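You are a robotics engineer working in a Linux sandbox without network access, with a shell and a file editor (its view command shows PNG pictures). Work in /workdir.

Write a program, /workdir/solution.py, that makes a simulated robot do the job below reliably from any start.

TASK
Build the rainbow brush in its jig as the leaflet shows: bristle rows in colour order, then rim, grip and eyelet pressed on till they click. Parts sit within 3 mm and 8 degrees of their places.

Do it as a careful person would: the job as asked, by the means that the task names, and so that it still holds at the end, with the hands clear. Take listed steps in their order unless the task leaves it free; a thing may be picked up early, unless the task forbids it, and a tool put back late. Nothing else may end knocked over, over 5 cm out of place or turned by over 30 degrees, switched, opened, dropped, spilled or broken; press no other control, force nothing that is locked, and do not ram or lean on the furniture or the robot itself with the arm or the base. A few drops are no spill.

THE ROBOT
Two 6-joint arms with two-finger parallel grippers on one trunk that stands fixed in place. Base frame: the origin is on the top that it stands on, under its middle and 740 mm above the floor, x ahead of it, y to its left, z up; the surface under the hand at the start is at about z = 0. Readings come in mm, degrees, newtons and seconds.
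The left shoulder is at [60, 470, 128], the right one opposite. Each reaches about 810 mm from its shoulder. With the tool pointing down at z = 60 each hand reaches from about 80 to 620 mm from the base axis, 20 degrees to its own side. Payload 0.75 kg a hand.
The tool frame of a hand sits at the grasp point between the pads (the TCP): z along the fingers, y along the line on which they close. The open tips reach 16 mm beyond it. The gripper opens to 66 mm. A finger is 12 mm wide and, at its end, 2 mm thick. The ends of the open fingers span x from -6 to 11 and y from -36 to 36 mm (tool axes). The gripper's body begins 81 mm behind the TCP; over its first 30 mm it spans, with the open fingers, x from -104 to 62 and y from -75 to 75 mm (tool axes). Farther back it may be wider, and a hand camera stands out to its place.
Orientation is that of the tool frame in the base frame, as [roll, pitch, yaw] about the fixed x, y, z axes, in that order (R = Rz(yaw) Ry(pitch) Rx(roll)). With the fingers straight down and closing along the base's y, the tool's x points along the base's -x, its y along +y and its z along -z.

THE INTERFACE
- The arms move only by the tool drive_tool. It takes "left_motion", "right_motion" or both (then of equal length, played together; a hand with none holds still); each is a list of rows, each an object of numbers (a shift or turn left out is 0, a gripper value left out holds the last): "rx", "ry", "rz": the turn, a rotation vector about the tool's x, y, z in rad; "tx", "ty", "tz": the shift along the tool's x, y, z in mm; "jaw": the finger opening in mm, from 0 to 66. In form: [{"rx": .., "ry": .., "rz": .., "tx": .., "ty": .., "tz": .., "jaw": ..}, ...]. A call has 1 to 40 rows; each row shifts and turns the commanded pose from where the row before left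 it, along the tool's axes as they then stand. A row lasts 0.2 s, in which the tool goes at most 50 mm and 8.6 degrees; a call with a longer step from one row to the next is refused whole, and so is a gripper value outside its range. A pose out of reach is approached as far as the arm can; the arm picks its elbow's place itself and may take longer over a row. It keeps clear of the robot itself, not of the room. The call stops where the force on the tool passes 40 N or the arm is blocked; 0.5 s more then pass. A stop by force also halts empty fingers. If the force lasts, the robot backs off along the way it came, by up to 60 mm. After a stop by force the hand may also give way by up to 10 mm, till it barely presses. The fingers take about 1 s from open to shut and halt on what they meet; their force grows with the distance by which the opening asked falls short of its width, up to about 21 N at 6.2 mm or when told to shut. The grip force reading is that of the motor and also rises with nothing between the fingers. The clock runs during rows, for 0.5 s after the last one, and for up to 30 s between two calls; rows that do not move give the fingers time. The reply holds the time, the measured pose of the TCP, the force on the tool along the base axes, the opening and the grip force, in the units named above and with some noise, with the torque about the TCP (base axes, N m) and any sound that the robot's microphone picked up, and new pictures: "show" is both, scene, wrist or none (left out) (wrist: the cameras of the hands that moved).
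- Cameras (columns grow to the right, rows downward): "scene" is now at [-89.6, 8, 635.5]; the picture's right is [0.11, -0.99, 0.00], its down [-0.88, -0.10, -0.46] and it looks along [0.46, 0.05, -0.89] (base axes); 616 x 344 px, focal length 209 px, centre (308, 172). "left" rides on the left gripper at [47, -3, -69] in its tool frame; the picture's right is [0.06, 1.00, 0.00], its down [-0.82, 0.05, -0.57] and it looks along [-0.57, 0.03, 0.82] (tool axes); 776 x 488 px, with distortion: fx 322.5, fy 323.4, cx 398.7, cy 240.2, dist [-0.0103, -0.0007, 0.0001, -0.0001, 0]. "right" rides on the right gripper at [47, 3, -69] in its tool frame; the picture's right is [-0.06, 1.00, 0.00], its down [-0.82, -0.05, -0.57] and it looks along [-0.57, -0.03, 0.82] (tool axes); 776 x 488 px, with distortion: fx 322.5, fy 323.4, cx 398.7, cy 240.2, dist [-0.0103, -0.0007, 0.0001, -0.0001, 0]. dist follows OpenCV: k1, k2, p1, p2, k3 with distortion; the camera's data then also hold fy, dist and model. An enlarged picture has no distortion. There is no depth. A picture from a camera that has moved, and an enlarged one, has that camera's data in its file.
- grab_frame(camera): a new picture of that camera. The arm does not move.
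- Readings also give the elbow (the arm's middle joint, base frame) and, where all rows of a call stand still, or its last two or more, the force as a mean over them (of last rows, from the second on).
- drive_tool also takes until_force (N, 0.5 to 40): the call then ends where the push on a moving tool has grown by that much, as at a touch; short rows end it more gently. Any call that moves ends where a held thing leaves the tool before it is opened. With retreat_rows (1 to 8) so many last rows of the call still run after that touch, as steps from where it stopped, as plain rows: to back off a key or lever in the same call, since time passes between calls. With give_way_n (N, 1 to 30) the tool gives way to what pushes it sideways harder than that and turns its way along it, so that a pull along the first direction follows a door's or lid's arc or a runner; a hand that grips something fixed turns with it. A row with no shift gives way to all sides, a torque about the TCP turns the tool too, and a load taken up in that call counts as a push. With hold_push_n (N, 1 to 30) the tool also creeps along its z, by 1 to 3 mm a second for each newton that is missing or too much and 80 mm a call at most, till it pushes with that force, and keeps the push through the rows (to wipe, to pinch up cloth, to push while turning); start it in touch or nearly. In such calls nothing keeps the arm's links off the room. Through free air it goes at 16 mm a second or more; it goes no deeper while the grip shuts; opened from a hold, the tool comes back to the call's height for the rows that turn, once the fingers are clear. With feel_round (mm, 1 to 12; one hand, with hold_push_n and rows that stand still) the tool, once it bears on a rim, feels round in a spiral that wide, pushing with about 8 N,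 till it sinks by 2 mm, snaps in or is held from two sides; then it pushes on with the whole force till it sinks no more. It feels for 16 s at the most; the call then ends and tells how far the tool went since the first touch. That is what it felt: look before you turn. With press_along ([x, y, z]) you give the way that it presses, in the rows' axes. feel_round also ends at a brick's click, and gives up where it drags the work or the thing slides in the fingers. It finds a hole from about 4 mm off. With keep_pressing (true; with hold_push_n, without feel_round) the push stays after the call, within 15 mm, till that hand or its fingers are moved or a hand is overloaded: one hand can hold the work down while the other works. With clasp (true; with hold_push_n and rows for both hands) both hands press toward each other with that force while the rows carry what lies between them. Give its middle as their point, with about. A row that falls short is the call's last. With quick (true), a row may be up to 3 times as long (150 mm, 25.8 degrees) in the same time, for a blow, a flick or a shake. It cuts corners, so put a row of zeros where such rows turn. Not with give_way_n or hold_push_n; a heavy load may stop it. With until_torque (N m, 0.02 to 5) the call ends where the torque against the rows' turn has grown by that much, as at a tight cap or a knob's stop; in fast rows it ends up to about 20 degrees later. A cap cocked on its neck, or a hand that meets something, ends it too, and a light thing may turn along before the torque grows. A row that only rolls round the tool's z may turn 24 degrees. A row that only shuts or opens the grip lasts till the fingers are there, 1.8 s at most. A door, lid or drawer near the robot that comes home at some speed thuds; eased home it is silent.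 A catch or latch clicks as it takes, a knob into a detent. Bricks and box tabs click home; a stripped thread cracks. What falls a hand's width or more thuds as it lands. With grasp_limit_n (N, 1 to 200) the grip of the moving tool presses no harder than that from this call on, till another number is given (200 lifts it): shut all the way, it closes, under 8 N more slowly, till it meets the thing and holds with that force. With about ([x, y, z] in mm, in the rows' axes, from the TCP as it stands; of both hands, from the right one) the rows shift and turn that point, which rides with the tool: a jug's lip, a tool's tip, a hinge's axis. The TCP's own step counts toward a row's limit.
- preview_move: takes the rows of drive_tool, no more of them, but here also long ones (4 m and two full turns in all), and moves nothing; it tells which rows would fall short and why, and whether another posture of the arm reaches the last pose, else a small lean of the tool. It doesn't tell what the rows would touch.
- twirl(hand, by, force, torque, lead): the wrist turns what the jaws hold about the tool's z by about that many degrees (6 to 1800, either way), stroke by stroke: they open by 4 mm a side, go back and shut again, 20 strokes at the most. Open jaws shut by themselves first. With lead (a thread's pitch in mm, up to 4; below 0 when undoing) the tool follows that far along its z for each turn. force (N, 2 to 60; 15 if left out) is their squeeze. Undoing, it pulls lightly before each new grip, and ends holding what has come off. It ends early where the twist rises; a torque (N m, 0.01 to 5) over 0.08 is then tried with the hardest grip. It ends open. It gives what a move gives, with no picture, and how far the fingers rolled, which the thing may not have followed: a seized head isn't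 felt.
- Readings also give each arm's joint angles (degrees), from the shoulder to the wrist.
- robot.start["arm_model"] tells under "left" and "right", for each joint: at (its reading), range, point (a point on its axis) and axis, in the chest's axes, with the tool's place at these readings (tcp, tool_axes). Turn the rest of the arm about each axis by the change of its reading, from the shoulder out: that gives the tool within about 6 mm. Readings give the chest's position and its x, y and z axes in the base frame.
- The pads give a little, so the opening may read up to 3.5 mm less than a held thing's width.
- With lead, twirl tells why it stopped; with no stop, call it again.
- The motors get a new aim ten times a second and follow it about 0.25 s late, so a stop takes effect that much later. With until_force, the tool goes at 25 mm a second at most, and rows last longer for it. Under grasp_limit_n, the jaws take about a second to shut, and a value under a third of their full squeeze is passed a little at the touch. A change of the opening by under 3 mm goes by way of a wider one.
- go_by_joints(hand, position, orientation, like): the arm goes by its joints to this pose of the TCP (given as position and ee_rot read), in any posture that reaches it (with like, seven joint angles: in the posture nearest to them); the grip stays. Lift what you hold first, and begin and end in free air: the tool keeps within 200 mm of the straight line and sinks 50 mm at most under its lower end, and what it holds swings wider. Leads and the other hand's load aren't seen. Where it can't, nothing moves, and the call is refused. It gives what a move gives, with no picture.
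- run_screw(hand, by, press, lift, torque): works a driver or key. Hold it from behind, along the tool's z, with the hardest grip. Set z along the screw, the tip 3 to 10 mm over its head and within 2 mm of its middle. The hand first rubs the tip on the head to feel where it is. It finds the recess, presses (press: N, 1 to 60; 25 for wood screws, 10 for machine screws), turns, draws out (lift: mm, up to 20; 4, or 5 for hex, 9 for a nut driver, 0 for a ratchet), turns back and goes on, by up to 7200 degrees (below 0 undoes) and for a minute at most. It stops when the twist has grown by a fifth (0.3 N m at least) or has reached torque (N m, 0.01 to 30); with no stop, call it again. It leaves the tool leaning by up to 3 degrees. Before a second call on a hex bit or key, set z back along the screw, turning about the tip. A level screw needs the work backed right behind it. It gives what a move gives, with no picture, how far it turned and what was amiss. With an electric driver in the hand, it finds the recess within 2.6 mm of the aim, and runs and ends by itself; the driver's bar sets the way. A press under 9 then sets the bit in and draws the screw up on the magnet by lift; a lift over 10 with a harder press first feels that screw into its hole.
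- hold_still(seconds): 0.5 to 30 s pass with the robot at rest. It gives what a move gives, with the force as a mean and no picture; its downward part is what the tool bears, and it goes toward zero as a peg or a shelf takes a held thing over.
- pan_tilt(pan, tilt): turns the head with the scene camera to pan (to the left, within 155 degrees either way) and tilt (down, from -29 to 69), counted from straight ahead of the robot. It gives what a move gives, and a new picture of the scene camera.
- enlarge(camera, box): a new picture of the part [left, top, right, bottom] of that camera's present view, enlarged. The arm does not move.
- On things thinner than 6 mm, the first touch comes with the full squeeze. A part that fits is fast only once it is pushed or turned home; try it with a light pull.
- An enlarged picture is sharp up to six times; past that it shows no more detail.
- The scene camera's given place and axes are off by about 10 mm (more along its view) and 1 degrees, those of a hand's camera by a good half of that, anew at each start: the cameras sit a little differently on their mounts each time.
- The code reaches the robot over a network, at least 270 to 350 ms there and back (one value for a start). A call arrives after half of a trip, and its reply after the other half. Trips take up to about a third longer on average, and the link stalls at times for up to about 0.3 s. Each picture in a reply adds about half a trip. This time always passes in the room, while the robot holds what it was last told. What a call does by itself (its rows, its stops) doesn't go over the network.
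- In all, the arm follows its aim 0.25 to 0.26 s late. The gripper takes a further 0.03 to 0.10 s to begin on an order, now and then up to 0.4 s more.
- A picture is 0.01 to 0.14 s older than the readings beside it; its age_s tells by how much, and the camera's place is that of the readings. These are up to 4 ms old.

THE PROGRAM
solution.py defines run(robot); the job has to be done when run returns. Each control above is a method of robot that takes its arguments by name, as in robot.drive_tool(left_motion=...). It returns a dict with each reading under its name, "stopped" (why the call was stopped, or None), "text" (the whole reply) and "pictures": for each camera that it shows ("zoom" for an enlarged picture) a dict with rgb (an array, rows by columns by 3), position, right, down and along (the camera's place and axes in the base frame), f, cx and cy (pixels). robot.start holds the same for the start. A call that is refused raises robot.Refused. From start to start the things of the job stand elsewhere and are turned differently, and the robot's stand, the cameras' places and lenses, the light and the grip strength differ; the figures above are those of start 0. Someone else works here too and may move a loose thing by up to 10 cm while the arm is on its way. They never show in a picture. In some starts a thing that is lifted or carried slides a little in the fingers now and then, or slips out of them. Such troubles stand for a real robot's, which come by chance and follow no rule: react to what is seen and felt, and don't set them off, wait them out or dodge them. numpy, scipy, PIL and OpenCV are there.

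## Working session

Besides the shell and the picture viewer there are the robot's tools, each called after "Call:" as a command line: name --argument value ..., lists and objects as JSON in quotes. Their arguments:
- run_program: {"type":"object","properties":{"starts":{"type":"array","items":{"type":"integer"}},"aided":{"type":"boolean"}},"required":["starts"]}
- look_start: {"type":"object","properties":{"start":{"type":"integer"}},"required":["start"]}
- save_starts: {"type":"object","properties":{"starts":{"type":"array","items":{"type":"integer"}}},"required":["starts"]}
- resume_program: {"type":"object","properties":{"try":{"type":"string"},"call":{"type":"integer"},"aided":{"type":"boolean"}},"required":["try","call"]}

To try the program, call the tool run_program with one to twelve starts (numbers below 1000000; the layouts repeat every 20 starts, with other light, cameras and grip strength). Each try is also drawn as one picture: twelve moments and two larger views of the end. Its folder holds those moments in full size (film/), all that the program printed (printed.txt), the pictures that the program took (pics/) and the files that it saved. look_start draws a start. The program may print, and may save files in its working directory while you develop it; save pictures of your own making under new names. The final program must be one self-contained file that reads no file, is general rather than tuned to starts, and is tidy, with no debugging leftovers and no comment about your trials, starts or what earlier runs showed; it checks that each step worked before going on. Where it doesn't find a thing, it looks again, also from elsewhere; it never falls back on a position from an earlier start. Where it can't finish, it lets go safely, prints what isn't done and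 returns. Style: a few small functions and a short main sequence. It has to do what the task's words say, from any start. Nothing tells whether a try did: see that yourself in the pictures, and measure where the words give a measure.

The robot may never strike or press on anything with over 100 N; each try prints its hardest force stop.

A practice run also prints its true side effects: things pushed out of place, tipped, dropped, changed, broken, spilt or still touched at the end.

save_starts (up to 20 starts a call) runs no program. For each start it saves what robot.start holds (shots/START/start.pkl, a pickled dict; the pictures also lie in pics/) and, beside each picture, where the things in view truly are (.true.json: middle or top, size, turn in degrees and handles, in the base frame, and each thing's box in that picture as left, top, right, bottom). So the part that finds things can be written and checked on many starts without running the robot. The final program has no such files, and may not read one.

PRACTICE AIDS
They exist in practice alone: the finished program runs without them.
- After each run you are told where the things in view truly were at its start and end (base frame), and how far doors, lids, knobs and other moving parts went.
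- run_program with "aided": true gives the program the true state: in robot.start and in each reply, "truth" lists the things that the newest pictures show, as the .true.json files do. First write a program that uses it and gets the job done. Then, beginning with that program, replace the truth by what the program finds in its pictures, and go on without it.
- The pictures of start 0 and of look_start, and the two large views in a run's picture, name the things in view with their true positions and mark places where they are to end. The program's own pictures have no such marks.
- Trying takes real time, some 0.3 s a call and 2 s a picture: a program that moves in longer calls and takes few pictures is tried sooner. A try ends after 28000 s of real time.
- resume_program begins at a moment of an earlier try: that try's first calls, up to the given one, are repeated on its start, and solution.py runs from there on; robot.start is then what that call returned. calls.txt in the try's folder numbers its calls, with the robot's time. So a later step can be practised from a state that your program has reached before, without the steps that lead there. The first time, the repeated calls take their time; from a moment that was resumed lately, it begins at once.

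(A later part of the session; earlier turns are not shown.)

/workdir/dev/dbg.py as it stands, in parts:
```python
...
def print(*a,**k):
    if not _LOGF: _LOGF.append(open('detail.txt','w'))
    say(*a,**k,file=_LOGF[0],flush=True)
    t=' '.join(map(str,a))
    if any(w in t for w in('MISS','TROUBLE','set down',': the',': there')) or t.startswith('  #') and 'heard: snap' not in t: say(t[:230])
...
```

Call:
run_program --starts '[100,102,103,105,107,109,111,113]' --aided true

```text
start 100: the program ran to its end; ended at 1081 s after 678 calls; force stops 0; side effects: none; picture: runs/037_start100/film.png
truly, at the start (base frame, mm): red bristle row middle [241.0, 36.0, 14.0], turned 180.0 degrees; orange bristle row middle [238.0, -242.0, 14.0], turned 178.0 degrees; yellow bristle row middle [276.0, 296.0, 14.0], turned 49.0 degrees; green bristle row middle [453.0, -212.0, 14.0], turned -57.0 degrees; teal bristle row middle [271.0, -27.0, 14.0], turned 146.0 degrees; blue bristle row middle [484.0, -405.0, 14.0], turned 165.0 degrees; purple bristle row middle [336.0, 206.0, 14.0], turned -51.0 degrees; brush rim middle [134.0, -335.0, 5.0], turned 134.0 degrees; handle grip middle [493.0, 150.0, 6.0], turned -155.0 degrees; hanging eyelet middle [341.0, -295.0, 7.0], turned 63.0 degrees; brush body middle [370.0, -86.0, 16.0], turned -90.0 degrees; leaflet middle [616.0, -133.0, 133.0], turned -96.0 degrees; eyelet stand middle [335.0, -400.0, 5.0], turned -90.0 degrees
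truly, at the end (base frame, mm): red bristle row middle [369.0, -97.0, 29.0], turned -90.0 degrees; yellow bristle row middle [369.0, -126.0, 29.0], turned -90.0 degrees; green bristle row middle [369.0, -140.0, 29.0], turned 90.0 degrees; teal bristle row middle [369.0, -154.0, 29.0], turned 90.0 degrees; purple bristle row middle [369.0, -182.0, 29.0], turned 90.0 degrees; brush rim middle [369.0, -140.0, 25.0], turned -90.0 degrees; handle grip middle [369.0, -33.0, 21.0], turned 90.0 degrees; hanging eyelet middle [370.0, 15.0, 20.0], turned 49.0 degrees; eyelet stand middle [335.0, -400.0, 5.0], turned -90.0 degrees
  set down 142 [230. -40.   0.   0.   0.   0.] [([227.0, -29.0, 14.0], 180.0, 0)]
  set down 271 [ 410. -320.    0.    0.    0.   90.] [([399.0, -307.0, 14.0], -90.0, 0)]
  set down 329 [ 230.  -20.    0.   -0.   -0. -120.] [([223.0, -13.0, 14.0], 60.0, 0)]
  set down 408 [ 230. -180.    0.    0.    0.    0.] [([228.0, -166.0, 5.0], 180.0, 0)]
  MISS handle grip 476
  MISS handle grip 488
  #490 None ['heard: pop']
  MISS hanging eyelet 545
  #553 stopped in row 5 (right hand): it sank and bears again, or is held from two sides; the commanded pose is now the measured one ['the right tool went since the first touch: [-2.8, -3.7, -5.1]', 'stopped in row 5 (right hand):
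  MISS hanging eyelet 553
  MISS hanging eyelet 561
  MISS hanging eyelet 571
hanging eyelet: the hanging eyelet does not go into its seat
  TROUBLE 574 [([370.0, 13.0, 37.0], 171.0, 4)]
  set down 585 [ 290. -100.    0.    0.    0.    0.] [([286.0, -84.0, 7.0], -107.0, 0)]
  #620 stopped in row 5 (right hand): it sank and bears again, or is held from two sides; the commanded pose is now the measured one ['the right tool went since the first touch: [-1.3, -6.2, -5.7]', 'stopped in row 5 (right hand):
  MISS hanging eyelet 620
hanging eyelet: the right arm does not get where it is sent
  TROUBLE 625 [([356.0, -6.0, 28.0], -97.0, 5)]
  set down 636 [ 290. -100.    0.    0.    0.    0.] [([286.0, -84.0, 7.0], -7.0, 0)]
fitted 10 calls 678

start 102: the program ran to its end; ended at 1293 s after 788 calls; force stops 0; side effects: none; picture: runs/037_start102/film.png
truly, at the start (base frame, mm): red bristle row middle [165.0, 134.0, 14.0], turned 99.0 degrees; orange bristle row middle [516.0, -261.0, 14.0], turned -26.0 degrees; yellow bristle row middle [397.0, 382.0, 14.0], turned 68.0 degrees; green bristle row middle [392.0, -120.0, 14.0], turned 45.0 degrees; teal bristle row middle [103.0, 19.0, 14.0], turned 2.0 degrees; blue bristle row middle [435.0, -31.0, 14.0], turned 75.0 degrees; purple bristle row middle [246.0, 452.0, 14.0], turned 47.0 degrees; brush rim middle [255.0, -153.0, 5.0], turned 174.0 degrees; handle grip middle [374.0, 184.0, 6.0], turned -29.0 degrees; hanging eyelet middle [281.0, -233.0, 7.0], turned -31.0 degrees; eyelet stand middle [285.0, -300.0, 5.0], turned -90.0 degrees
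truly, at the end (base frame, mm): red bristle row middle [321.0, 2.0, 29.0], turned -89.0 degrees; orange bristle row middle [321.0, -12.0, 29.0], turned 90.0 degrees; yellow bristle row middle [321.0, -26.0, 29.0], turned 90.0 degrees; green bristle row middle [321.0, -40.0, 29.0], turned 90.0 degrees; teal bristle row middle [321.0, -55.0, 29.0], turned 91.0 degrees; blue bristle row middle [321.0, -69.0, 29.0], turned 90.0 degrees; purple bristle row middle [321.0, -83.0, 29.0], turned 91.0 degrees; brush rim middle [321.0, -41.0, 25.0], turned -89.0 degrees; handle grip middle [320.0, 66.0, 21.0], turned -89.0 degrees; hanging eyelet middle [319.0, 114.0, 20.0], turned 76.0 degrees; eyelet stand middle [285.0, -300.0, 5.0], turned -90.0 degrees
  set down 53 [ 230.   60.    0.   -0.   -0. -150.] [([231.0, 61.0, 14.0], -150.0, 0)]
  set down 166 [230.  40.   0.   0.   0. 180.] [([232.0, 44.0, 14.0], 0.0, 0)]
  set down 324 [ 230.   60.    0.   -0.   -0. -150.] [([231.0, 61.0, 14.0], 30.0, 0)]
hanging eyelet: the hanging eyelet is not where it was
  TROUBLE 446 [([281.0, -233.0, 7.0], -31.0, 0)]
hanging eyelet: the hanging eyelet is not found where an arm can take it
  TROUBLE 658 [([281.0, -233.0, 7.0], -31.0, 0)]
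  MISS hanging eyelet 688
  MISS hanging eyelet 702
  MISS hanging eyelet 712
  MISS hanging eyelet 726
hanging eyelet: the hanging eyelet does not go into its seat
  TROUBLE 729 [([316.0, 111.0, 28.0], -25.0, 4)]
  set down 740 [230.  40.   0.   0.   0.   0.] [([240.0, 39.0, 7.0], 70.0, 0)]
fitted 10 calls 788

start 103: the program ran to its end; ended at 1417 s after 952 calls; force stops 0; side effects: none; picture: runs/037_start103/film.png
truly, at the start (base frame, mm): red bristle row middle [40.0, 189.0, 14.0], turned 69.0 degrees; orange bristle row middle [416.0, -116.0, 14.0], turned 124.0 degrees; yellow bristle row middle [164.0, 29.0, 14.0], turned -40.0 degrees; green bristle row middle [69.0, -103.0, 14.0], turned -125.0 degrees; teal bristle row middle [412.0, -55.0, 14.0], turned -118.0 degrees; blue bristle row middle [203.0, -117.0, 14.0], turned -58.0 degrees; purple bristle row middle [371.0, 165.0, 14.0], turned -154.0 degrees; brush rim middle [218.0, -216.0, 5.0], turned 2.0 degrees; handle grip middle [114.0, 185.0, 6.0], turned -31.0 degrees; hanging eyelet middle [85.0, -57.0, 7.0], turned 177.0 degrees; brush body middle [320.0, -36.0, 16.0], turned -90.0 degrees; leaflet middle [597.0, -47.0, 133.0], turned -93.0 degrees; eyelet stand middle [285.0, -350.0, 5.0], turned -90.0 degrees
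truly, at the end (base frame, mm): red bristle row middle [320.0, -48.0, 29.0], turned 89.0 degrees; orange bristle row middle [319.0, -62.0, 29.0], turned 89.0 degrees; yellow bristle row middle [320.0, -77.0, 29.0], turned -90.0 degrees; green bristle row middle [319.0, -91.0, 29.0], turned -90.0 degrees; teal bristle row middle [319.0, -105.0, 29.0], turned -91.0 degrees; blue bristle row middle [319.0, -118.0, 29.0], turned -91.0 degrees; purple bristle row middle [319.0, -133.0, 29.0], turned 89.0 degrees; brush rim middle [319.0, -91.0, 25.0], turned 90.0 degrees; handle grip middle [320.0, 16.0, 21.0], turned -90.0 degrees; hanging eyelet middle [216.0, 8.0, 9.0], turned -100.0 degrees; eyelet stand middle [285.0, -350.0, 5.0], turned -90.0 degrees
  set down 53 [250.  20.   0.   0.   0.   0.] [([228.0, 23.0, 14.0], 0.0, 0)]
  set down 299 [250.  20.   0.   0.   0.   0.] [([230.0, 19.0, 14.0], 0.0, 0)]
  #432 stopped in row 5 (right hand): it sank and bears again, or is held from two sides; the commanded pose is now the measured one ['the right tool went since the first touch: [0.6, 3.3, -5.1]', 'stopped in row 5 (right hand): i
  MISS hanging eyelet 432
hanging eyelet: the hanging eyelet is not in the fingers as it should be
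  TROUBLE 438 [([320.0, 63.0, 36.0], 160.0, 19)]
  set down 449 [250.   0.   0.   0.   0.   0.] [([216.0, 8.0, 9.0], -100.0, 90)]
hanging eyelet: the hanging eyelet is not where it was
  TROUBLE 504 [([216.0, 8.0, 9.0], -100.0, 90)]
hanging eyelet: the hanging eyelet is not found where an arm can take it
  TROUBLE 693 [([216.0, 8.0, 9.0], -100.0, 90)]
hanging eyelet: the hanging eyelet is not found where an arm can take it
  TROUBLE 949 [([216.0, 8.0, 9.0], -100.0, 90)]
fitted 9 calls 952

start 105: the program ran to its end; ended at 1007 s after 589 calls; force stops 0; side effects: none; picture: runs/037_start105/film.png
truly, at the start (base frame, mm): red bristle row middle [246.0, 74.0, 14.0], turned 142.0 degrees; orange bristle row middle [457.0, -320.0, 14.0], turned 119.0 degrees; yellow bristle row middle [405.0, 282.0, 14.0], turned -127.0 degrees; green bristle row middle [447.0, -240.0, 14.0], turned 16.0 degrees; teal bristle row middle [256.0, 122.0, 14.0], turned 83.0 degrees; blue bristle row middle [410.0, -357.0, 14.0], turned 153.0 degrees; purple bristle row middle [322.0, 68.0, 14.0], turned -134.0 degrees; brush rim middle [393.0, -497.0, 5.0], turned -2.0 degrees; handle grip middle [194.0, -38.0, 6.0], turned 113.0 degrees; brush body middle [370.0, -86.0, 16.0], turned -90.0 degrees; leaflet middle [651.0, -111.0, 133.0], turned -88.0 degrees; eyelet stand middle [335.0, -400.0, 5.0], turned -90.0 degrees
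truly, at the end (base frame, mm): red bristle row middle [369.0, -98.0, 29.0], turned 89.0 degrees; yellow bristle row middle [369.0, -126.0, 29.0], turned 89.0 degrees; teal bristle row middle [369.0, -154.0, 29.0], turned 89.0 degrees; purple bristle row middle [368.0, -181.0, 29.0], turned -90.0 degrees; brush rim middle [369.0, -140.0, 25.0], turned 90.0 degrees; handle grip middle [370.0, -33.0, 21.0], turned 90.0 degrees; hanging eyelet middle [371.0, 15.0, 20.0], turned 155.0 degrees; eyelet stand middle [335.0, -400.0, 5.0], turned -90.0 degrees
  set down 53 [270.   0.   0.   0.   0.   0.] [([283.0, -7.0, 14.0], -1.0, 0)]
  set down 169 [270.   0.   0.   0.   0.   0.] [([284.0, -9.0, 14.0], -1.0, 0)]
  set down 266 [270.   0.   0.   0.   0.   0.] [([283.0, -7.0, 14.0], -1.0, 0)]
  set down 357 [270. -20.   0.   0.   0.   0.] [([283.0, -29.0, 14.0], 179.0, 0)]
  MISS hanging eyelet 500
  #514 stopped in row 5 (right hand): it sank and bears again, or is held from two sides; the commanded pose is now the measured one ['the right tool went since the first touch: [-2.7, -2.9, -3.8]', 'stopped in row 5 (right hand):
  MISS hanging eyelet 514
  MISS hanging eyelet 524
  #532 stopped in row 5 (right hand): it sank and bears again, or is held from two sides; the commanded pose is now the measured one ['the right tool went since the first touch: [-0.9, -4.6, -3.6]', 'stopped in row 5 (right hand):
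  MISS hanging eyelet 532
hanging eyelet: the hanging eyelet does not go into its seat
  TROUBLE 535 [([368.0, 11.0, 37.0], 32.0, 10)]
  set down 546 [270. -40.   0.   0.   0.   0.] [([280.0, -43.0, 7.0], 115.0, 0)]
fitted 10 calls 589

start 107: the program ran to its end; ended at 1592 s after 951 calls; force stops 0; side effects: none; picture: runs/037_start107/film.png
truly, at the start (base frame, mm): red bristle row middle [292.0, 227.0, 14.0], turned -140.0 degrees; orange bristle row middle [329.0, -255.0, 14.0], turned -107.0 degrees; yellow bristle row middle [52.0, 84.0, 14.0], turned 4.0 degrees; green bristle row middle [137.0, -318.0, 14.0], turned -69.0 degrees; teal bristle row middle [240.0, 135.0, 14.0], turned -167.0 degrees; blue bristle row middle [191.0, -85.0, 14.0], turned 30.0 degrees; purple bristle row middle [96.0, 24.0, 14.0], turned -4.0 degrees; brush rim middle [128.0, -218.0, 5.0], turned 100.0 degrees; handle grip middle [261.0, 27.0, 6.0], turned 92.0 degrees; brush body middle [320.0, -36.0, 16.0], turned -90.0 degrees; leaflet middle [551.0, -28.0, 133.0], turned -105.0 degrees; eyelet stand middle [285.0, -350.0, 5.0], turned -90.0 degrees
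truly, at the end (base frame, mm): red bristle row middle [319.0, -48.0, 29.0], turned 90.0 degrees; brush rim middle [319.0, -90.0, 25.0], turned 90.0 degrees; handle grip middle [319.0, 17.0, 21.0], turned 90.0 degrees; eyelet stand middle [285.0, -350.0, 5.0], turned -90.0 degrees
  set down 56 [230.   0.   0.   0.   0.  30.] [([221.0, -2.0, 14.0], 30.0, 0)]
  set down 243 [230.   0.   0.   0.   0.  30.] [([220.0, -1.0, 14.0], 30.0, 0)]
  MISS handle grip 409
  MISS handle grip 419
  MISS hanging eyelet 471
  MISS hanging eyelet 481
  MISS hanging eyelet 489
  MISS hanging eyelet 497
hanging eyelet: the hanging eyelet does not go into its seat
  TROUBLE 500 [([318.0, 66.0, 31.0], 67.0, 4)]
  set down 511 [250. -40.   0.   0.   0.   0.] [([240.0, -41.0, 7.0], 152.0, 0)]
  MISS hanging eyelet 544
  MISS hanging eyelet 552
hanging eyelet: the right arm does not get where it is sent
  TROUBLE 557 [([297.0, 19.0, 32.0], 113.0, 33)]
  set down 568 [250. -40.   0.   0.   0.   0.] [([238.0, -41.0, 7.0], -123.0, 60)]
hanging eyelet: the hanging eyelet is not found where an arm can take it
  TROUBLE 753 [([238.0, -41.0, 7.0], -123.0, 60)]
hanging eyelet: the hanging eyelet is not found where an arm can take it
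  TROUBLE 948 [([238.0, -41.0, 7.0], -123.0, 60)]
fitted 9 calls 951

start 109: the program crashed; ended at 1283 s after 739 calls; force stops 0; side effects: rb eyelet is still touched; picture: runs/037_start109/film.png
truly, at the start (base frame, mm): red bristle row middle [154.0, -22.0, 14.0], turned 68.0 degrees; orange bristle row middle [458.0, -427.0, 14.0], turned 81.0 degrees; yellow bristle row middle [479.0, 268.0, 14.0], turned 19.0 degrees; green bristle row middle [347.0, -354.0, 14.0], turned -79.0 degrees; teal bristle row middle [303.0, -14.0, 14.0], turned -33.0 degrees; blue bristle row middle [166.0, -139.0, 14.0], turned -43.0 degrees; purple bristle row middle [269.0, 182.0, 14.0], turned -114.0 degrees; brush rim middle [249.0, -371.0, 5.0], turned -80.0 degrees; handle grip middle [448.0, 0.0, 6.0], turned -69.0 degrees; hanging eyelet middle [276.0, -278.0, 7.0], turned -158.0 degrees; brush body middle [370.0, -86.0, 16.0], turned -90.0 degrees; leaflet middle [649.0, -7.0, 133.0], turned -90.0 degrees; eyelet stand middle [335.0, -400.0, 5.0], turned -90.0 degrees
truly, at the end (base frame, mm): yellow bristle row middle [369.0, -126.0, 29.0], turned -90.0 degrees; green bristle row middle [369.0, -140.0, 29.0], turned -90.0 degrees; teal bristle row middle [369.0, -154.0, 29.0], turned -90.0 degrees; purple bristle row middle [369.0, -182.0, 29.0], turned -91.0 degrees; brush rim middle [369.0, -140.0, 25.0], turned -90.0 degrees; hanging eyelet middle [294.0, -78.0, 24.0], turned 137.0 degrees; brush body middle [369.0, -86.0, 16.0], turned -90.0 degrees; eyelet stand middle [335.0, -400.0, 5.0], turned -90.0 degrees; leaflet middle [649.0, -7.0, 133.0], turned -90.0 degrees
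MISS hanging eyelet 670
hanging eyelet: the hanging eyelet is not in the fingers as it should be
  TROUBLE 674 [([372.0, 15.0, 40.0], -40.0, 19)]
  set down 685 [290. -80.   0.   0.   0.   0.] [([295.0, -79.0, 7.0], 42.0, 0)]
  #718 stopped in row 5 (right hand): it sank and bears again, or is held from two sides; the commanded pose is now the measured one ['the right tool went since the first touch: [-2.1, 4.3, -5.6]', 'stopped in row 5 (right hand): 
  MISS hanging eyelet 718
  MISS hanging eyelet 728
hanging eyelet: the hanging eyelet is not in the fingers as it should be
  TROUBLE 732 [([362.0, 17.0, 36.0], 49.0, 55)]
Traceback (most recent call last):
  File "solution.py", line 1232, in install
    Fitting(arm, home, bench.fitted).do()
    ~~~~~~~~~~~~~~~~~~~~~~~~~~~~~~~~~~~^^
  File "solution.py", line 1166, in do
    if self.attempt():
       ~~~~~~~~~~~~^^
  File "solution.py", line 1149, in attempt
    self.line_up()
    ~~~~~~~~~~~~^^
  File "solution.py", line 1111, in line_up
    self.look(self.part)
    ~~~~~~~~~^^^^^^^^^^^
  File "solution.py", line 1106, in look
    see_held(self.arm, view, shape)
    ~~~~~~~~^^^^^^^^^^^^^^^^^^^^^^^
  File "solution.py", line 1023, in see_held
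    raise Trouble("the %s is not in the fingers as it should be" % shape.name)
<run_path>.Trouble: the hanging eyelet is not in the fingers as it should be

During handling of the above exception, another exception occurred:

Traceback (most recent call last):
  File "solution.py", line 1310, in run
    try: main(Rec(robot))
         ~~~~^^^^^^^^^^^^
  File "solution.py", line 1326, in main
    build(b); say('fitted',len(b.fitted),'calls',ncall())
    ~~~~~^^^
  File "solution.py", line 1246, in build
    if not install(part, bench):
           ~~~~~~~^^^^^^^^^^^^^
  File "solution.py", line 1239, in install
    make_safe(bench)
    ~~~~~~~~~^^^^^^^
  File "solution.py", line 1217, in make_safe
    set_down(arm, bench)
    ~~~~~~~~^^^^^^^^^^^^
  File "solution.py", line 1054, in set_down
    see_held(arm, arm.look(), part)
    ~~~~~~~~^^^^^^^^^^^^^^^^^^^^^^^
  File "solution.py", line 1023, in see_held
    raise Trouble("the %s is not in the fingers as it should be" % shape.name)
<run_path>.Trouble: the hanging eyelet is not in the fingers as it should be

start 111: the program crashed; ended at 778 s after 502 calls; force stops 0; side effects: none; picture: runs/037_start111/film.png
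truly, at the start (base frame, mm): red bristle row middle [228.0, -142.0, 14.0], turned -4.0 degrees; orange bristle row middle [26.0, -150.0, 14.0], turned 44.0 degrees; yellow bristle row middle [247.0, 122.0, 14.0], turned 76.0 degrees; green bristle row middle [25.0, -261.0, 14.0], turned -97.0 degrees; teal bristle row middle [131.0, 218.0, 14.0], turned 160.0 degrees; blue bristle row middle [298.0, -328.0, 14.0], turned -109.0 degrees; purple bristle row middle [185.0, 85.0, 14.0], turned 143.0 degrees; brush rim middle [-60.0, -361.0, 5.0], turned 106.0 degrees; handle grip middle [249.0, 34.0, 6.0], turned -153.0 degrees; leaflet middle [450.0, -129.0, 133.0], turned -89.0 degrees; brush body middle [170.0, -86.0, 16.0], turned -90.0 degrees; eyelet stand middle [135.0, -400.0, 5.0], turned -90.0 degrees
truly, at the end (base frame, mm): orange bristle row middle [171.0, -112.0, 29.0], turned 91.0 degrees; yellow bristle row middle [171.0, -126.0, 29.0], turned 91.0 degrees; green bristle row middle [171.0, -140.0, 29.0], turned -89.0 degrees; teal bristle row middle [171.0, -153.0, 29.0], turned 90.0 degrees; blue bristle row middle [172.0, -168.0, 29.0], turned -89.0 degrees; purple bristle row middle [172.0, -181.0, 29.0], turned 90.0 degrees; brush rim middle [-60.0, -361.0, 5.0], turned 106.0 degrees; handle grip middle [249.0, 34.0, 6.0], turned -153.0 degrees; hanging eyelet middle [112.0, -322.0, 7.0], turned -100.0 degrees
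  set down 171 [250. -20.   0.   0.   0.   0.] [([276.0, -34.0, 14.0], -1.0, 0)]
  set down 264 [250. -20.   0.   0.   0.   0.] [([276.0, -35.0, 14.0], -1.0, 0)]
  set down 357 [250. -20.   0.   0.   0.   0.] [([276.0, -33.0, 14.0], -1.0, 0)]
  MISS purple bristle row 389
brush rim: the right arm does not get where it is sent
  TROUBLE 424 [([-60.0, -361.0, 5.0], 106.0, 0)]
brush rim: the right arm does not get where it is sent
  TROUBLE 430 [([-60.0, -361.0, 5.0], 106.0, 0)]
brush rim: there is no free path for the right arm
  TROUBLE 442 [([-60.0, -361.0, 5.0], 106.0, 0)]
brush rim: there is no free path for the right arm
  TROUBLE 454 [([-60.0, -361.0, 5.0], 106.0, 0)]
brush rim: there is no free path for the right arm
  TROUBLE 466 [([-60.0, -361.0, 5.0], 106.0, 0)]
brush rim: there is no free path for the right arm
  TROUBLE 478 [([-60.0, -361.0, 5.0], 106.0, 0)]
brush rim: there is no free path for the right arm
  TROUBLE 490 [([-60.0, -361.0, 5.0], 106.0, 0)]
Traceback (most recent call last):
  File "solution.py", line 1310, in run
    try: main(Rec(robot))
         ~~~~^^^^^^^^^^^^
  File "solution.py", line 1326, in main
    build(b); say('fitted',len(b.fitted),'calls',ncall())
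    ~~~~~^^^
  File "solution.py", line 1249, in build
    bench.park()
    ~~~~~~~~~~^^
  File "solution.py", line 850, in park
    arm.park()
    ~~~~~~~~^^
  File "solution.py", line 690, in park
    self.go([parked], 160)
    ~~~~~~~^^^^^^^^^^^^^^^
  File "solution.py", line 627, in go
    raise Trouble("there is no free path for the %s arm" % self.side)
<run_path>.Trouble: there is no free path for the right arm

start 113: the program crashed; ended at 279 s after 157 calls; force stops 0; side effects: rb yellow is still touched; picture: runs/037_start113/film.png
truly, at the start (base frame, mm): red bristle row middle [247.0, 11.0, 14.0], turned -27.0 degrees; orange bristle row middle [99.0, -156.0, 14.0], turned 165.0 degrees; yellow bristle row middle [213.0, 94.0, 14.0], turned -17.0 degrees; green bristle row middle [344.0, -351.0, 14.0], turned -5.0 degrees; teal bristle row middle [51.0, 91.0, 14.0], turned 134.0 degrees; blue bristle row middle [2.0, -79.0, 14.0], turned -152.0 degrees; purple bristle row middle [255.0, 348.0, 14.0], turned -80.0 degrees; brush rim middle [138.0, -321.0, 5.0], turned 170.0 degrees; handle grip middle [91.0, -4.0, 6.0], turned 172.0 degrees; hanging eyelet middle [6.0, -327.0, 7.0], turned 169.0 degrees; leaflet middle [390.0, 2.0, 133.0], turned -88.0 degrees; brush body middle [170.0, -86.0, 16.0], turned -90.0 degrees
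truly, at the end (base frame, mm): red bristle row middle [171.0, -98.0, 29.0], turned 90.0 degrees; orange bristle row middle [171.0, -112.0, 29.0], turned 90.0 degrees; yellow bristle row middle [213.0, 94.0, 30.0], turned -17.0 degrees; green bristle row middle [344.0, -351.0, 14.0], turned -5.0 degrees; teal bristle row middle [51.0, 91.0, 14.0], turned 134.0 degrees; blue bristle row middle [2.0, -79.0, 14.0], turned -152.0 degrees; purple bristle row middle [255.0, 348.0, 14.0], turned -80.0 degrees; brush rim middle [138.0, -321.0, 5.0], turned 170.0 degrees; handle grip middle [91.0, -4.0, 6.0], turned 172.0 degrees; hanging eyelet middle [6.0, -327.0, 7.0], turned 169.0 degrees; leaflet middle [390.0, 2.0, 133.0], turned -88.0 degrees; brush body middle [171.0, -86.0, 16.0], turned -90.0 degrees; eyelet stand middle [135.0, -400.0, 5.0], turned -90.0 degrees
yellow bristle row: there is no free path for the left arm
  TROUBLE 155 [([213.0, 95.0, 14.0], -17.0, 1)]
Traceback (most recent call last):
  File "solution.py", line 1230, in install
    set_down(arm, bench)
    ~~~~~~~~^^^^^^^^^^^^
  File "solution.py", line 1053, in set_down
    place = places[carry(arm, [raised(frame @ T, 10) for T in places])]
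                   ~~~~~^^^^^^^^^^^^^^^^^^^^^^^^^^^^^^^^^^^^^^^^^^^^^^
  File "solution.py", line 1030, in carry
    return arm.go([T @ inv(arm.held) for T in places], height, 10)
           ~~~~~~^^^^^^^^^^^^^^^^^^^^^^^^^^^^^^^^^^^^^^^^^^^^^^^^^
  File "solution.py", line 627, in go
    raise Trouble("there is no free path for the %s arm" % self.side)
<run_path>.Trouble: there is no free path for the left arm

During handling of the above exception, another exception occurred:

Traceback (most recent call last):
  File "solution.py", line 1310, in run
    try: main(Rec(robot))
         ~~~~^^^^^^^^^^^^
  File "solution.py", line 1326, in main
    build(b); say('fitted',len(b.fitted),'calls',ncall())
    ~~~~~^^^
  File "solution.py", line 1246, in build
    if not install(part, bench):
           ~~~~~~~^^^^^^^^^^^^^
  File "solution.py", line 1239, in install
    make_safe(bench)
    ~~~~~~~~~^^^^^^^
  File "solution.py", line 1217, in make_safe
    set_down(arm, bench)
    ~~~~~~~~^^^^^^^^^^^^
  File "solution.py", line 1053, in set_down
    place = places[carry(arm, [raised(frame @ T, 10) for T in places])]
                   ~~~~~^^^^^^^^^^^^^^^^^^^^^^^^^^^^^^^^^^^^^^^^^^^^^^
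  File "solution.py", line 1030, in carry
    return arm.go([T @ inv(arm.held) for T in places], height, 10)
           ~~~~~~^^^^^^^^^^^^^^^^^^^^^^^^^^^^^^^^^^^^^^^^^^^^^^^^^
  File "solution.py", line 627, in go
    raise Trouble("there is no free path for the %s arm" % self.side)
<run_path>.Trouble: there is no free path for the left arm
```

```bash
cd /workdir; for s in 100 102 103 105 107 109; do echo "--- $s"; ls -l --time-style=+%H:%M runs/037_start$s/ck_red.pkl runs/037_start$s/log.pkl | awk '{printf "%s ",$6}'; echo; sed -n '/== hanging/,$p' runs/037_start$s/detail.txt | grep -v "jig 0\|CKPT\|^ #\|^  #" | cut -c1-170 | head -24; done
```

```text
--- 100
02:47 02:59 
== hanging eyelet 508
  shut 537 width 18.0 16.6 [-1.9  0.1 -2.   0.  -0.3 -0. ]
  hover 543 [0.66 0.13 4.75] held [-1.9  0.2 -9.6  0.8 -9.8 -5.8]
  over [ 0.97 -0.36  0.01] [([369.0, 13.0, 28.0], 133.0, 2), ([369.0, -86.0, 16.0], -90.0, 0)]
  felt [-0.08  0.45 -5.89]  [([369.0, 14.0, 21.0], 137.0, 4), ([369.0, -87.0, 16.0], -90.0, 0)]
  MISS hanging eyelet 545
  hover 551 [-0.67  0.28  8.76] held [ -1.9   0.3  -9.7   2.4 -11.  -17.7]
  over [-0.92  0.41  4.35] [([370.0, 14.0, 32.0], 149.0, 2), ([369.0, -87.0, 16.0], -90.0, 0)]
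  felt [-0.91 -0.   -5.92]  [([369.0, 14.0, 22.0], 151.0, 3), ([369.0, -87.0, 16.0], -90.0, 0)]
  MISS hanging eyelet 553
  hover 559 [-0.97  0.28  8.31] held [ -1.8   0.4  -9.4   3.3 -12.4 -17.6]
  over [-1.23  0.55  5.25] [([369.0, 14.0, 33.0], 150.0, 1), ([369.0, -87.0, 16.0], -90.0, 0)]
  felt [-0.54  0.24 -6.28]  [([370.0, 13.0, 22.0], 152.0, 3), ([370.0, -87.0, 16.0], -90.0, 0)]
  MISS hanging eyelet 561
  hover 567 [-0.99  1.2   7.95] held [ -1.7   0.5  -9.2   5.3 -11.5 -29.4]
  hover 569 [-0.02  0.78  6.31] held [ -1.7   0.2  -9.4   4.7 -12.1 -35.5]
  over [ 1.52 -0.23  1.88] [([370.0, 12.0, 30.0], 169.0, 2), ([370.0, -87.0, 16.0], -90.0, 0)]
  felt [-1.1  -0.98 -5.93]  [([369.0, 14.0, 22.0], 171.0, 3), ([369.0, -87.0, 16.0], -90.0, 0)]
  MISS hanging eyelet 571
hanging eyelet: the hanging eyelet does not go into its seat
  TROUBLE 574 [([370.0, 13.0, 37.0], 171.0, 4)]
  set down 585 [ 290. -100.    0.    0.    0.    0.] [([286.0, -84.0, 7.0], -107.0, 0)]
  shut 610 width 18.0 16.9 [-1.4 -0.3 -0.5  0.1 -0.2  0. ]
  hover 616 [ 0.62 -1.55  4.7 ] held [ -0.9   0.1 -10.   -0.9 -10.4   5.8]
--- 102
02:46 03:00 
== hanging eyelet 428
hanging eyelet: the hanging eyelet is not where it was
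  TROUBLE 446 [([281.0, -233.0, 7.0], -31.0, 0)]
survey 464 {'hangi': ([280.0, -236.0], 8)}
hanging eyelet: the hanging eyelet is not found where an arm can take it
  TROUBLE 658 [([281.0, -233.0, 7.0], -31.0, 0)]
  shut 676 width 18.0 16.6 [-2.8 -0.2 -1.7 -0.  -0.2  0.4]
  hover 682 [1.58 0.02 4.25] held [ -0.4  -0.2  -6.9  -1.5 -25.5  -0.7]
  hover 684 [0.39 2.48 5.43] held [ -0.5  -0.   -7.   -0.4 -26.1  -0.4]
  hover 686 [-0.27  0.88  8.04] held [ -0.5  -0.   -7.1  -1.3 -25.9   5.6]
  over [ 0.4  -0.14  1.25] [([320.0, 110.0, 30.0], 10.0, 2), ([321.0, 13.0, 16.0], -90.0, 0)]
  felt [-3.47 -0.47 -1.7 ]  [([320.0, 113.0, 27.0], 10.0, 2), ([320.0, 14.0, 16.0], -90.0, 0)]
  MISS hanging eyelet 688
  hover 694 [ 2.38 -0.97  4.41] held [  0.5  -0.   -5.8  -3.1 -29.3  17.6]
  hover 696 [ 2.23 -0.5   1.  ] held [  0.1  -0.   -6.4  -4.4 -29.7  23.5]
  hover 698 [ 1.8  -1.12  2.44] held [  0.7   0.1  -5.6  -5.8 -30.3  29.5]
  hover 700 [-1.38 -1.05  1.25] held [  0.5   0.   -6.   -6.1 -30.8  29.4]
  over [ 0.73 -0.61 -0.26] [([318.0, 110.0, 28.0], -14.0, 2), ([320.0, 14.0, 16.0], -90.0, 0)]
  felt [-4.54  0.94 -0.32]  [([319.0, 115.0, 27.0], -15.0, 5), ([320.0, 14.0, 16.0], -90.0, 0)]
  MISS hanging eyelet 702
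  hover 708 [-2.23  1.88  8.92] held [  0.3   0.1  -6.2  -8.9 -29.8  41.2]
  hover 710 [ 0.63 -0.43  1.34] held [  0.8   0.2  -5.5  -8.7 -30.2  41.2]
  over [ 0.22 -1.47 -0.41] [([316.0, 111.0, 28.0], -26.0, 3), ([320.0, 13.0, 16.0], -90.0, 0)]
  felt [-4.1   1.56 -0.82]  [([319.0, 115.0, 27.0], -26.0, 5), ([321.0, 14.0, 16.0], -90.0, 0)]
--- 103
02:46 03:00 
== hanging eyelet 403
  shut 424 width 18.0 16.6 [-1.4  0.6 -0.5 -0.  -0.2 -0.3]
  hover 430 [ 0.5  -0.5   5.66] held [ -1.1   0.  -11.2  -1.1 -17.4   6.3]
  over [ 1.23 -0.28  2.  ] [([319.0, 61.0, 30.0], 166.0, 2), ([320.0, -37.0, 16.0], -90.0, 0)]
  felt [-5.5   1.63 -6.94]  [([321.0, 66.0, 22.0], 160.0, 17), ([320.0, -36.0, 16.0], -91.0, 0)]
  MISS hanging eyelet 432
hanging eyelet: the hanging eyelet is not in the fingers as it should be
  TROUBLE 438 [([320.0, 63.0, 36.0], 160.0, 19)]
  set down 449 [250.   0.   0.   0.   0.   0.] [([216.0, 8.0, 9.0], -100.0, 90)]
survey 476 {'hangi': ([301.0, -344.0], 6)}
hanging eyelet: the hanging eyelet is not where it was
  TROUBLE 504 [([216.0, 8.0, 9.0], -100.0, 90)]
survey 522 {'hangi': ([301.0, -344.0], 5)}
hanging eyelet: the hanging eyelet is not found where an arm can take it
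  TROUBLE 693 [([216.0, 8.0, 9.0], -100.0, 90)]
survey 717 {'hangi': ([301.0, -344.0], 6)}
hanging eyelet: the hanging eyelet is not found where an arm can take it
  TROUBLE 949 [([216.0, 8.0, 9.0], -100.0, 90)]
--- 105
02:46 02:58 
== hanging eyelet 461
  shut 486 width 18.0 16.8 [-1.4  1.7 -1.1 -0.1 -0.3 -0.2]
  hover 492 [2.55 0.54 2.05] held [-2.9  0.3 -8.4  0.6 -9.7 -5.8]
  hover 494 [-2.36 -0.47  6.54] held [-3.1  0.4 -8.7  0.6 -9.5  0.1]
  hover 496 [1.67 0.33 1.14] held [-3.1  0.3 -8.7  0.5 -9.7  0.2]
  hover 498 [1.67 0.4  1.75] held [-3.   0.3 -8.7  0.4 -9.7  0.2]
  over [ 1.89  0.08 -0.27] [([369.0, 11.0, 27.0], 10.0, 2), ([369.0, -87.0, 16.0], -90.0, 0)]
  felt [-0.4   0.42 -4.86]  [([369.0, 13.0, 22.0], 14.0, 3), ([369.0, -87.0, 16.0], -90.0, 0)]
  MISS hanging eyelet 500
  hover 506 [-3.59 -0.19  6.57] held [ -2.9   0.3  -9.    1.2 -11.7 -11.8]
  hover 508 [1.93 0.62 1.76] held [ -2.5   0.3  -8.7   1.2 -12.1 -11.8]
  hover 510 [-0.09 -1.53  1.86] held [ -2.5   0.3  -8.7   0.5 -12.4  -5.9]
  hover 512 [ 0.91 -1.11  3.05] held [ -2.5   0.2  -8.6   0.7 -12.9 -11.8]
  over [-0.88  0.77  5.  ] [([370.0, 13.0, 33.0], 24.0, 3), ([369.0, -87.0, 16.0], -90.0, 0)]
  felt [-1.6   0.7  -4.75]  [([370.0, 14.0, 23.0], 24.0, 4), ([369.0, -87.0, 16.0], -90.0, 0)]
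  MISS hanging eyelet 514
  hover 520 [-0.64  1.8   9.57] held [ -2.4   0.3  -8.8   2.  -14.4 -17.8]
  hover 522 [0.76 0.07 3.67] held [ -2.3   0.3  -8.7   1.5 -14.8 -11.8]
  over [ 0.94 -0.1   0.16] [([369.0, 11.0, 28.0], 24.0, 1), ([369.0, -87.0, 16.0], -90.0, 0)]
  felt [-1.53 -0.45 -4.12]  [([369.0, 13.0, 24.0], 23.0, 6), ([370.0, -87.0, 16.0], -90.0, 0)]
  MISS hanging eyelet 524
  hover 530 [0.16 1.03 9.3 ] held [ -2.3   0.2  -7.5   2.2 -13.3 -17.7]
  over [-1.31 -0.09  4.66] [([369.0, 15.0, 31.0], 30.0, 12), ([370.0, -86.0, 16.0], -90.0, 0)]
  felt [-0.27  0.96 -3.48]  [([370.0, 14.0, 23.0], 32.0, 11), ([369.0, -87.0, 16.0], -90.0, 0)]
--- 107
02:47 03:03 
== hanging eyelet 433
  shut 461 width 18.0 16.6 [-1.7 -0.2 -1.   0.1 -0.2  0.1]
  hover 467 [1.81 0.02 7.1 ] held [ -0.3   0.9  -5.   -0.5 -10.4   5.8]
  hover 469 [ 0.66 -0.53  3.83] held [  0.1   1.   -4.4  -1.2 -11.3  11.8]
  over [ 0.22 -0.3   1.75] [([319.0, 63.0, 29.0], 58.0, 4), ([320.0, -37.0, 16.0], -90.0, 0)]
  felt [ 0.39 -0.01 -1.38]  [([319.0, 62.0, 27.0], 61.0, 1), ([320.0, -36.0, 16.0], -90.0, 0)]
  MISS hanging eyelet 471
  hover 477 [-0.35 -1.46  7.57] held [ -0.1   0.5  -4.5  -4.2 -13.8  11.7]
  hover 479 [0.52 0.37 2.81] held [  0.2   0.7  -4.5  -4.5 -15.1  17.8]
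  over [1.15 0.21 1.39] [([319.0, 62.0, 30.0], 55.0, 3), ([320.0, -36.0, 16.0], -90.0, 0)]
  felt [-1.98 -0.2  -0.86]  [([319.0, 65.0, 27.0], 55.0, 6), ([319.0, -36.0, 16.0], -90.0, 0)]
  MISS hanging eyelet 481
  hover 487 [-0.41  0.5   8.26] held [  0.4   0.5  -4.   -4.2 -15.8  11.9]
  over [0.71 0.21 2.87] [([319.0, 62.0, 30.0], 61.0, 5), ([319.0, -36.0, 16.0], -90.0, 0)]
  felt [-1.43 -0.02  0.12]  [([319.0, 64.0, 27.0], 61.0, 6), ([319.0, -36.0, 16.0], -90.0, 0)]
  MISS hanging eyelet 489
  hover 495 [0.04 1.12 8.7 ] held [  0.3   0.7  -4.   -2.5 -15.5   6.1]
  over [-0.33 -0.71  4.02] [([318.0, 63.0, 32.0], 67.0, 3), ([319.0, -36.0, 16.0], -90.0, 0)]
  felt [-5.03  0.07 -0.4 ]  [([319.0, 68.0, 27.0], 67.0, 5), ([319.0, -36.0, 16.0], -90.0, 0)]
  MISS hanging eyelet 497
hanging eyelet: the hanging eyelet does not go into its seat
  TROUBLE 500 [([318.0, 66.0, 31.0], 67.0, 4)]
  set down 511 [250. -40.   0.   0.   0.   0.] [([240.0, -41.0, 7.0], 152.0, 0)]
  shut 536 width 18.0 16.8 [-0.6 -0.8  0.5  0.2  0.1 -0.2]
--- 109
02:46 03:03 
== hanging eyelet 411
  shut 440 width 18.0 17.1 [-2.5  1.3 -1.3 -0.1 -0.6 -0.2]
  hover 446 [0.37 0.54 3.99] held [ -2.7  -0.   -9.5  -0.1 -10.   -5.9]
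  over [-0.69  1.09  5.23] [([371.0, 15.0, 33.0], -81.0, 3), ([369.0, -86.0, 16.0], -90.0, 0)]
  felt [-13.78   5.69  -6.4 ]  [([375.0, 27.0, 27.0], -70.0, 2), ([369.0, -86.0, 16.0], -90.0, 0)]
  MISS hanging eyelet 448
  hover 454 [0.11 1.51 8.24] held [ -3.7   0.3  -4.7   3.  -10.8 -17.5]
  hover 456 [-0.06  0.59  6.98] held [ -3.3   0.3  -4.3   3.1 -12.6 -11.5]
  over [1.16 0.08 1.25] [([370.0, 12.0, 30.0], -64.0, 3), ([369.0, -86.0, 16.0], -90.0, 0)]
  felt [-1.7   3.81 -1.34]  [([374.0, 15.0, 27.0], -64.0, 2), ([370.0, -86.0, 16.0], -90.0, 0)]
  MISS hanging eyelet 458
  hover 464 [0.35 1.26 9.82] held [ -3.1   0.1  -4.    3.1 -13.  -17.5]
  over [-0.09  1.18  4.76] [([372.0, 13.0, 33.0], -58.0, 2), ([370.0, -86.0, 16.0], -90.0, 0)]
  felt [-7.9   3.83 -2.57]  [([375.0, 20.0, 27.0], -58.0, 1), ([370.0, -86.0, 16.0], -90.0, 0)]
  MISS hanging eyelet 466
hanging eyelet: the brush is not seen in its jig
  TROUBLE 470 [([373.0, 20.0, 35.0], -57.0, 1)]
  set down 481 [290. -80.   0.   0.   0.   0.] [([292.0, -78.0, 7.0], 37.0, 0)]
  shut 506 width 18.0 17.1 [-0.9  1.6 -1.  -0.1  0.  -0.1]
  hover 512 [0.4  0.4  5.34] held [ -1.7   0.1  -9.6   0.7 -10.6  -5.8]
  over [-0.69  0.96  5.92] [([371.0, 18.0, 34.0], 67.0, 3), ([369.0, -87.0, 20.0], -90.0, 4)]
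  felt [-8.69  5.95 -5.88]  [([376.0, 25.0, 27.0], 78.0, 2), ([371.0, -86.0, 16.0], -90.0, 0)]
  MISS hanging eyelet 514
  hover 520 [0.69 0.05 4.82] held [ -2.3   0.3  -5.4   2.5 -13.9  -5.7]
```

```bash
cd /workdir && python3 - <<'EOF'
import cv2,numpy as np
fs=['runs/037_start105/o498_p.jpg','runs/037_start102/o686_p.jpg','runs/037_start109/o446_p.jpg','runs/037_start107/o469_p.jpg','runs/037_start100/o543_p.jpg','runs/037_start103/o430_p.jpg']
ims=[cv2.imread(f) for f in fs]; print([i.shape for i in ims])
cr=[cv2.resize(i[100:400,230:590],None,fx=1.3,fy=1.3) for i in ims]
cv2.imwrite('v/a.png',np.vstack([np.hstack(cr[:3]),np.hstack(cr[3:])]))
cv2.imwrite('v/b.png',ims[0])
EOF
```

```text
[(487, 776, 3), (487, 776, 3), (487, 776, 3), (487, 776, 3), (487, 776, 3), (487, 776, 3)]
```

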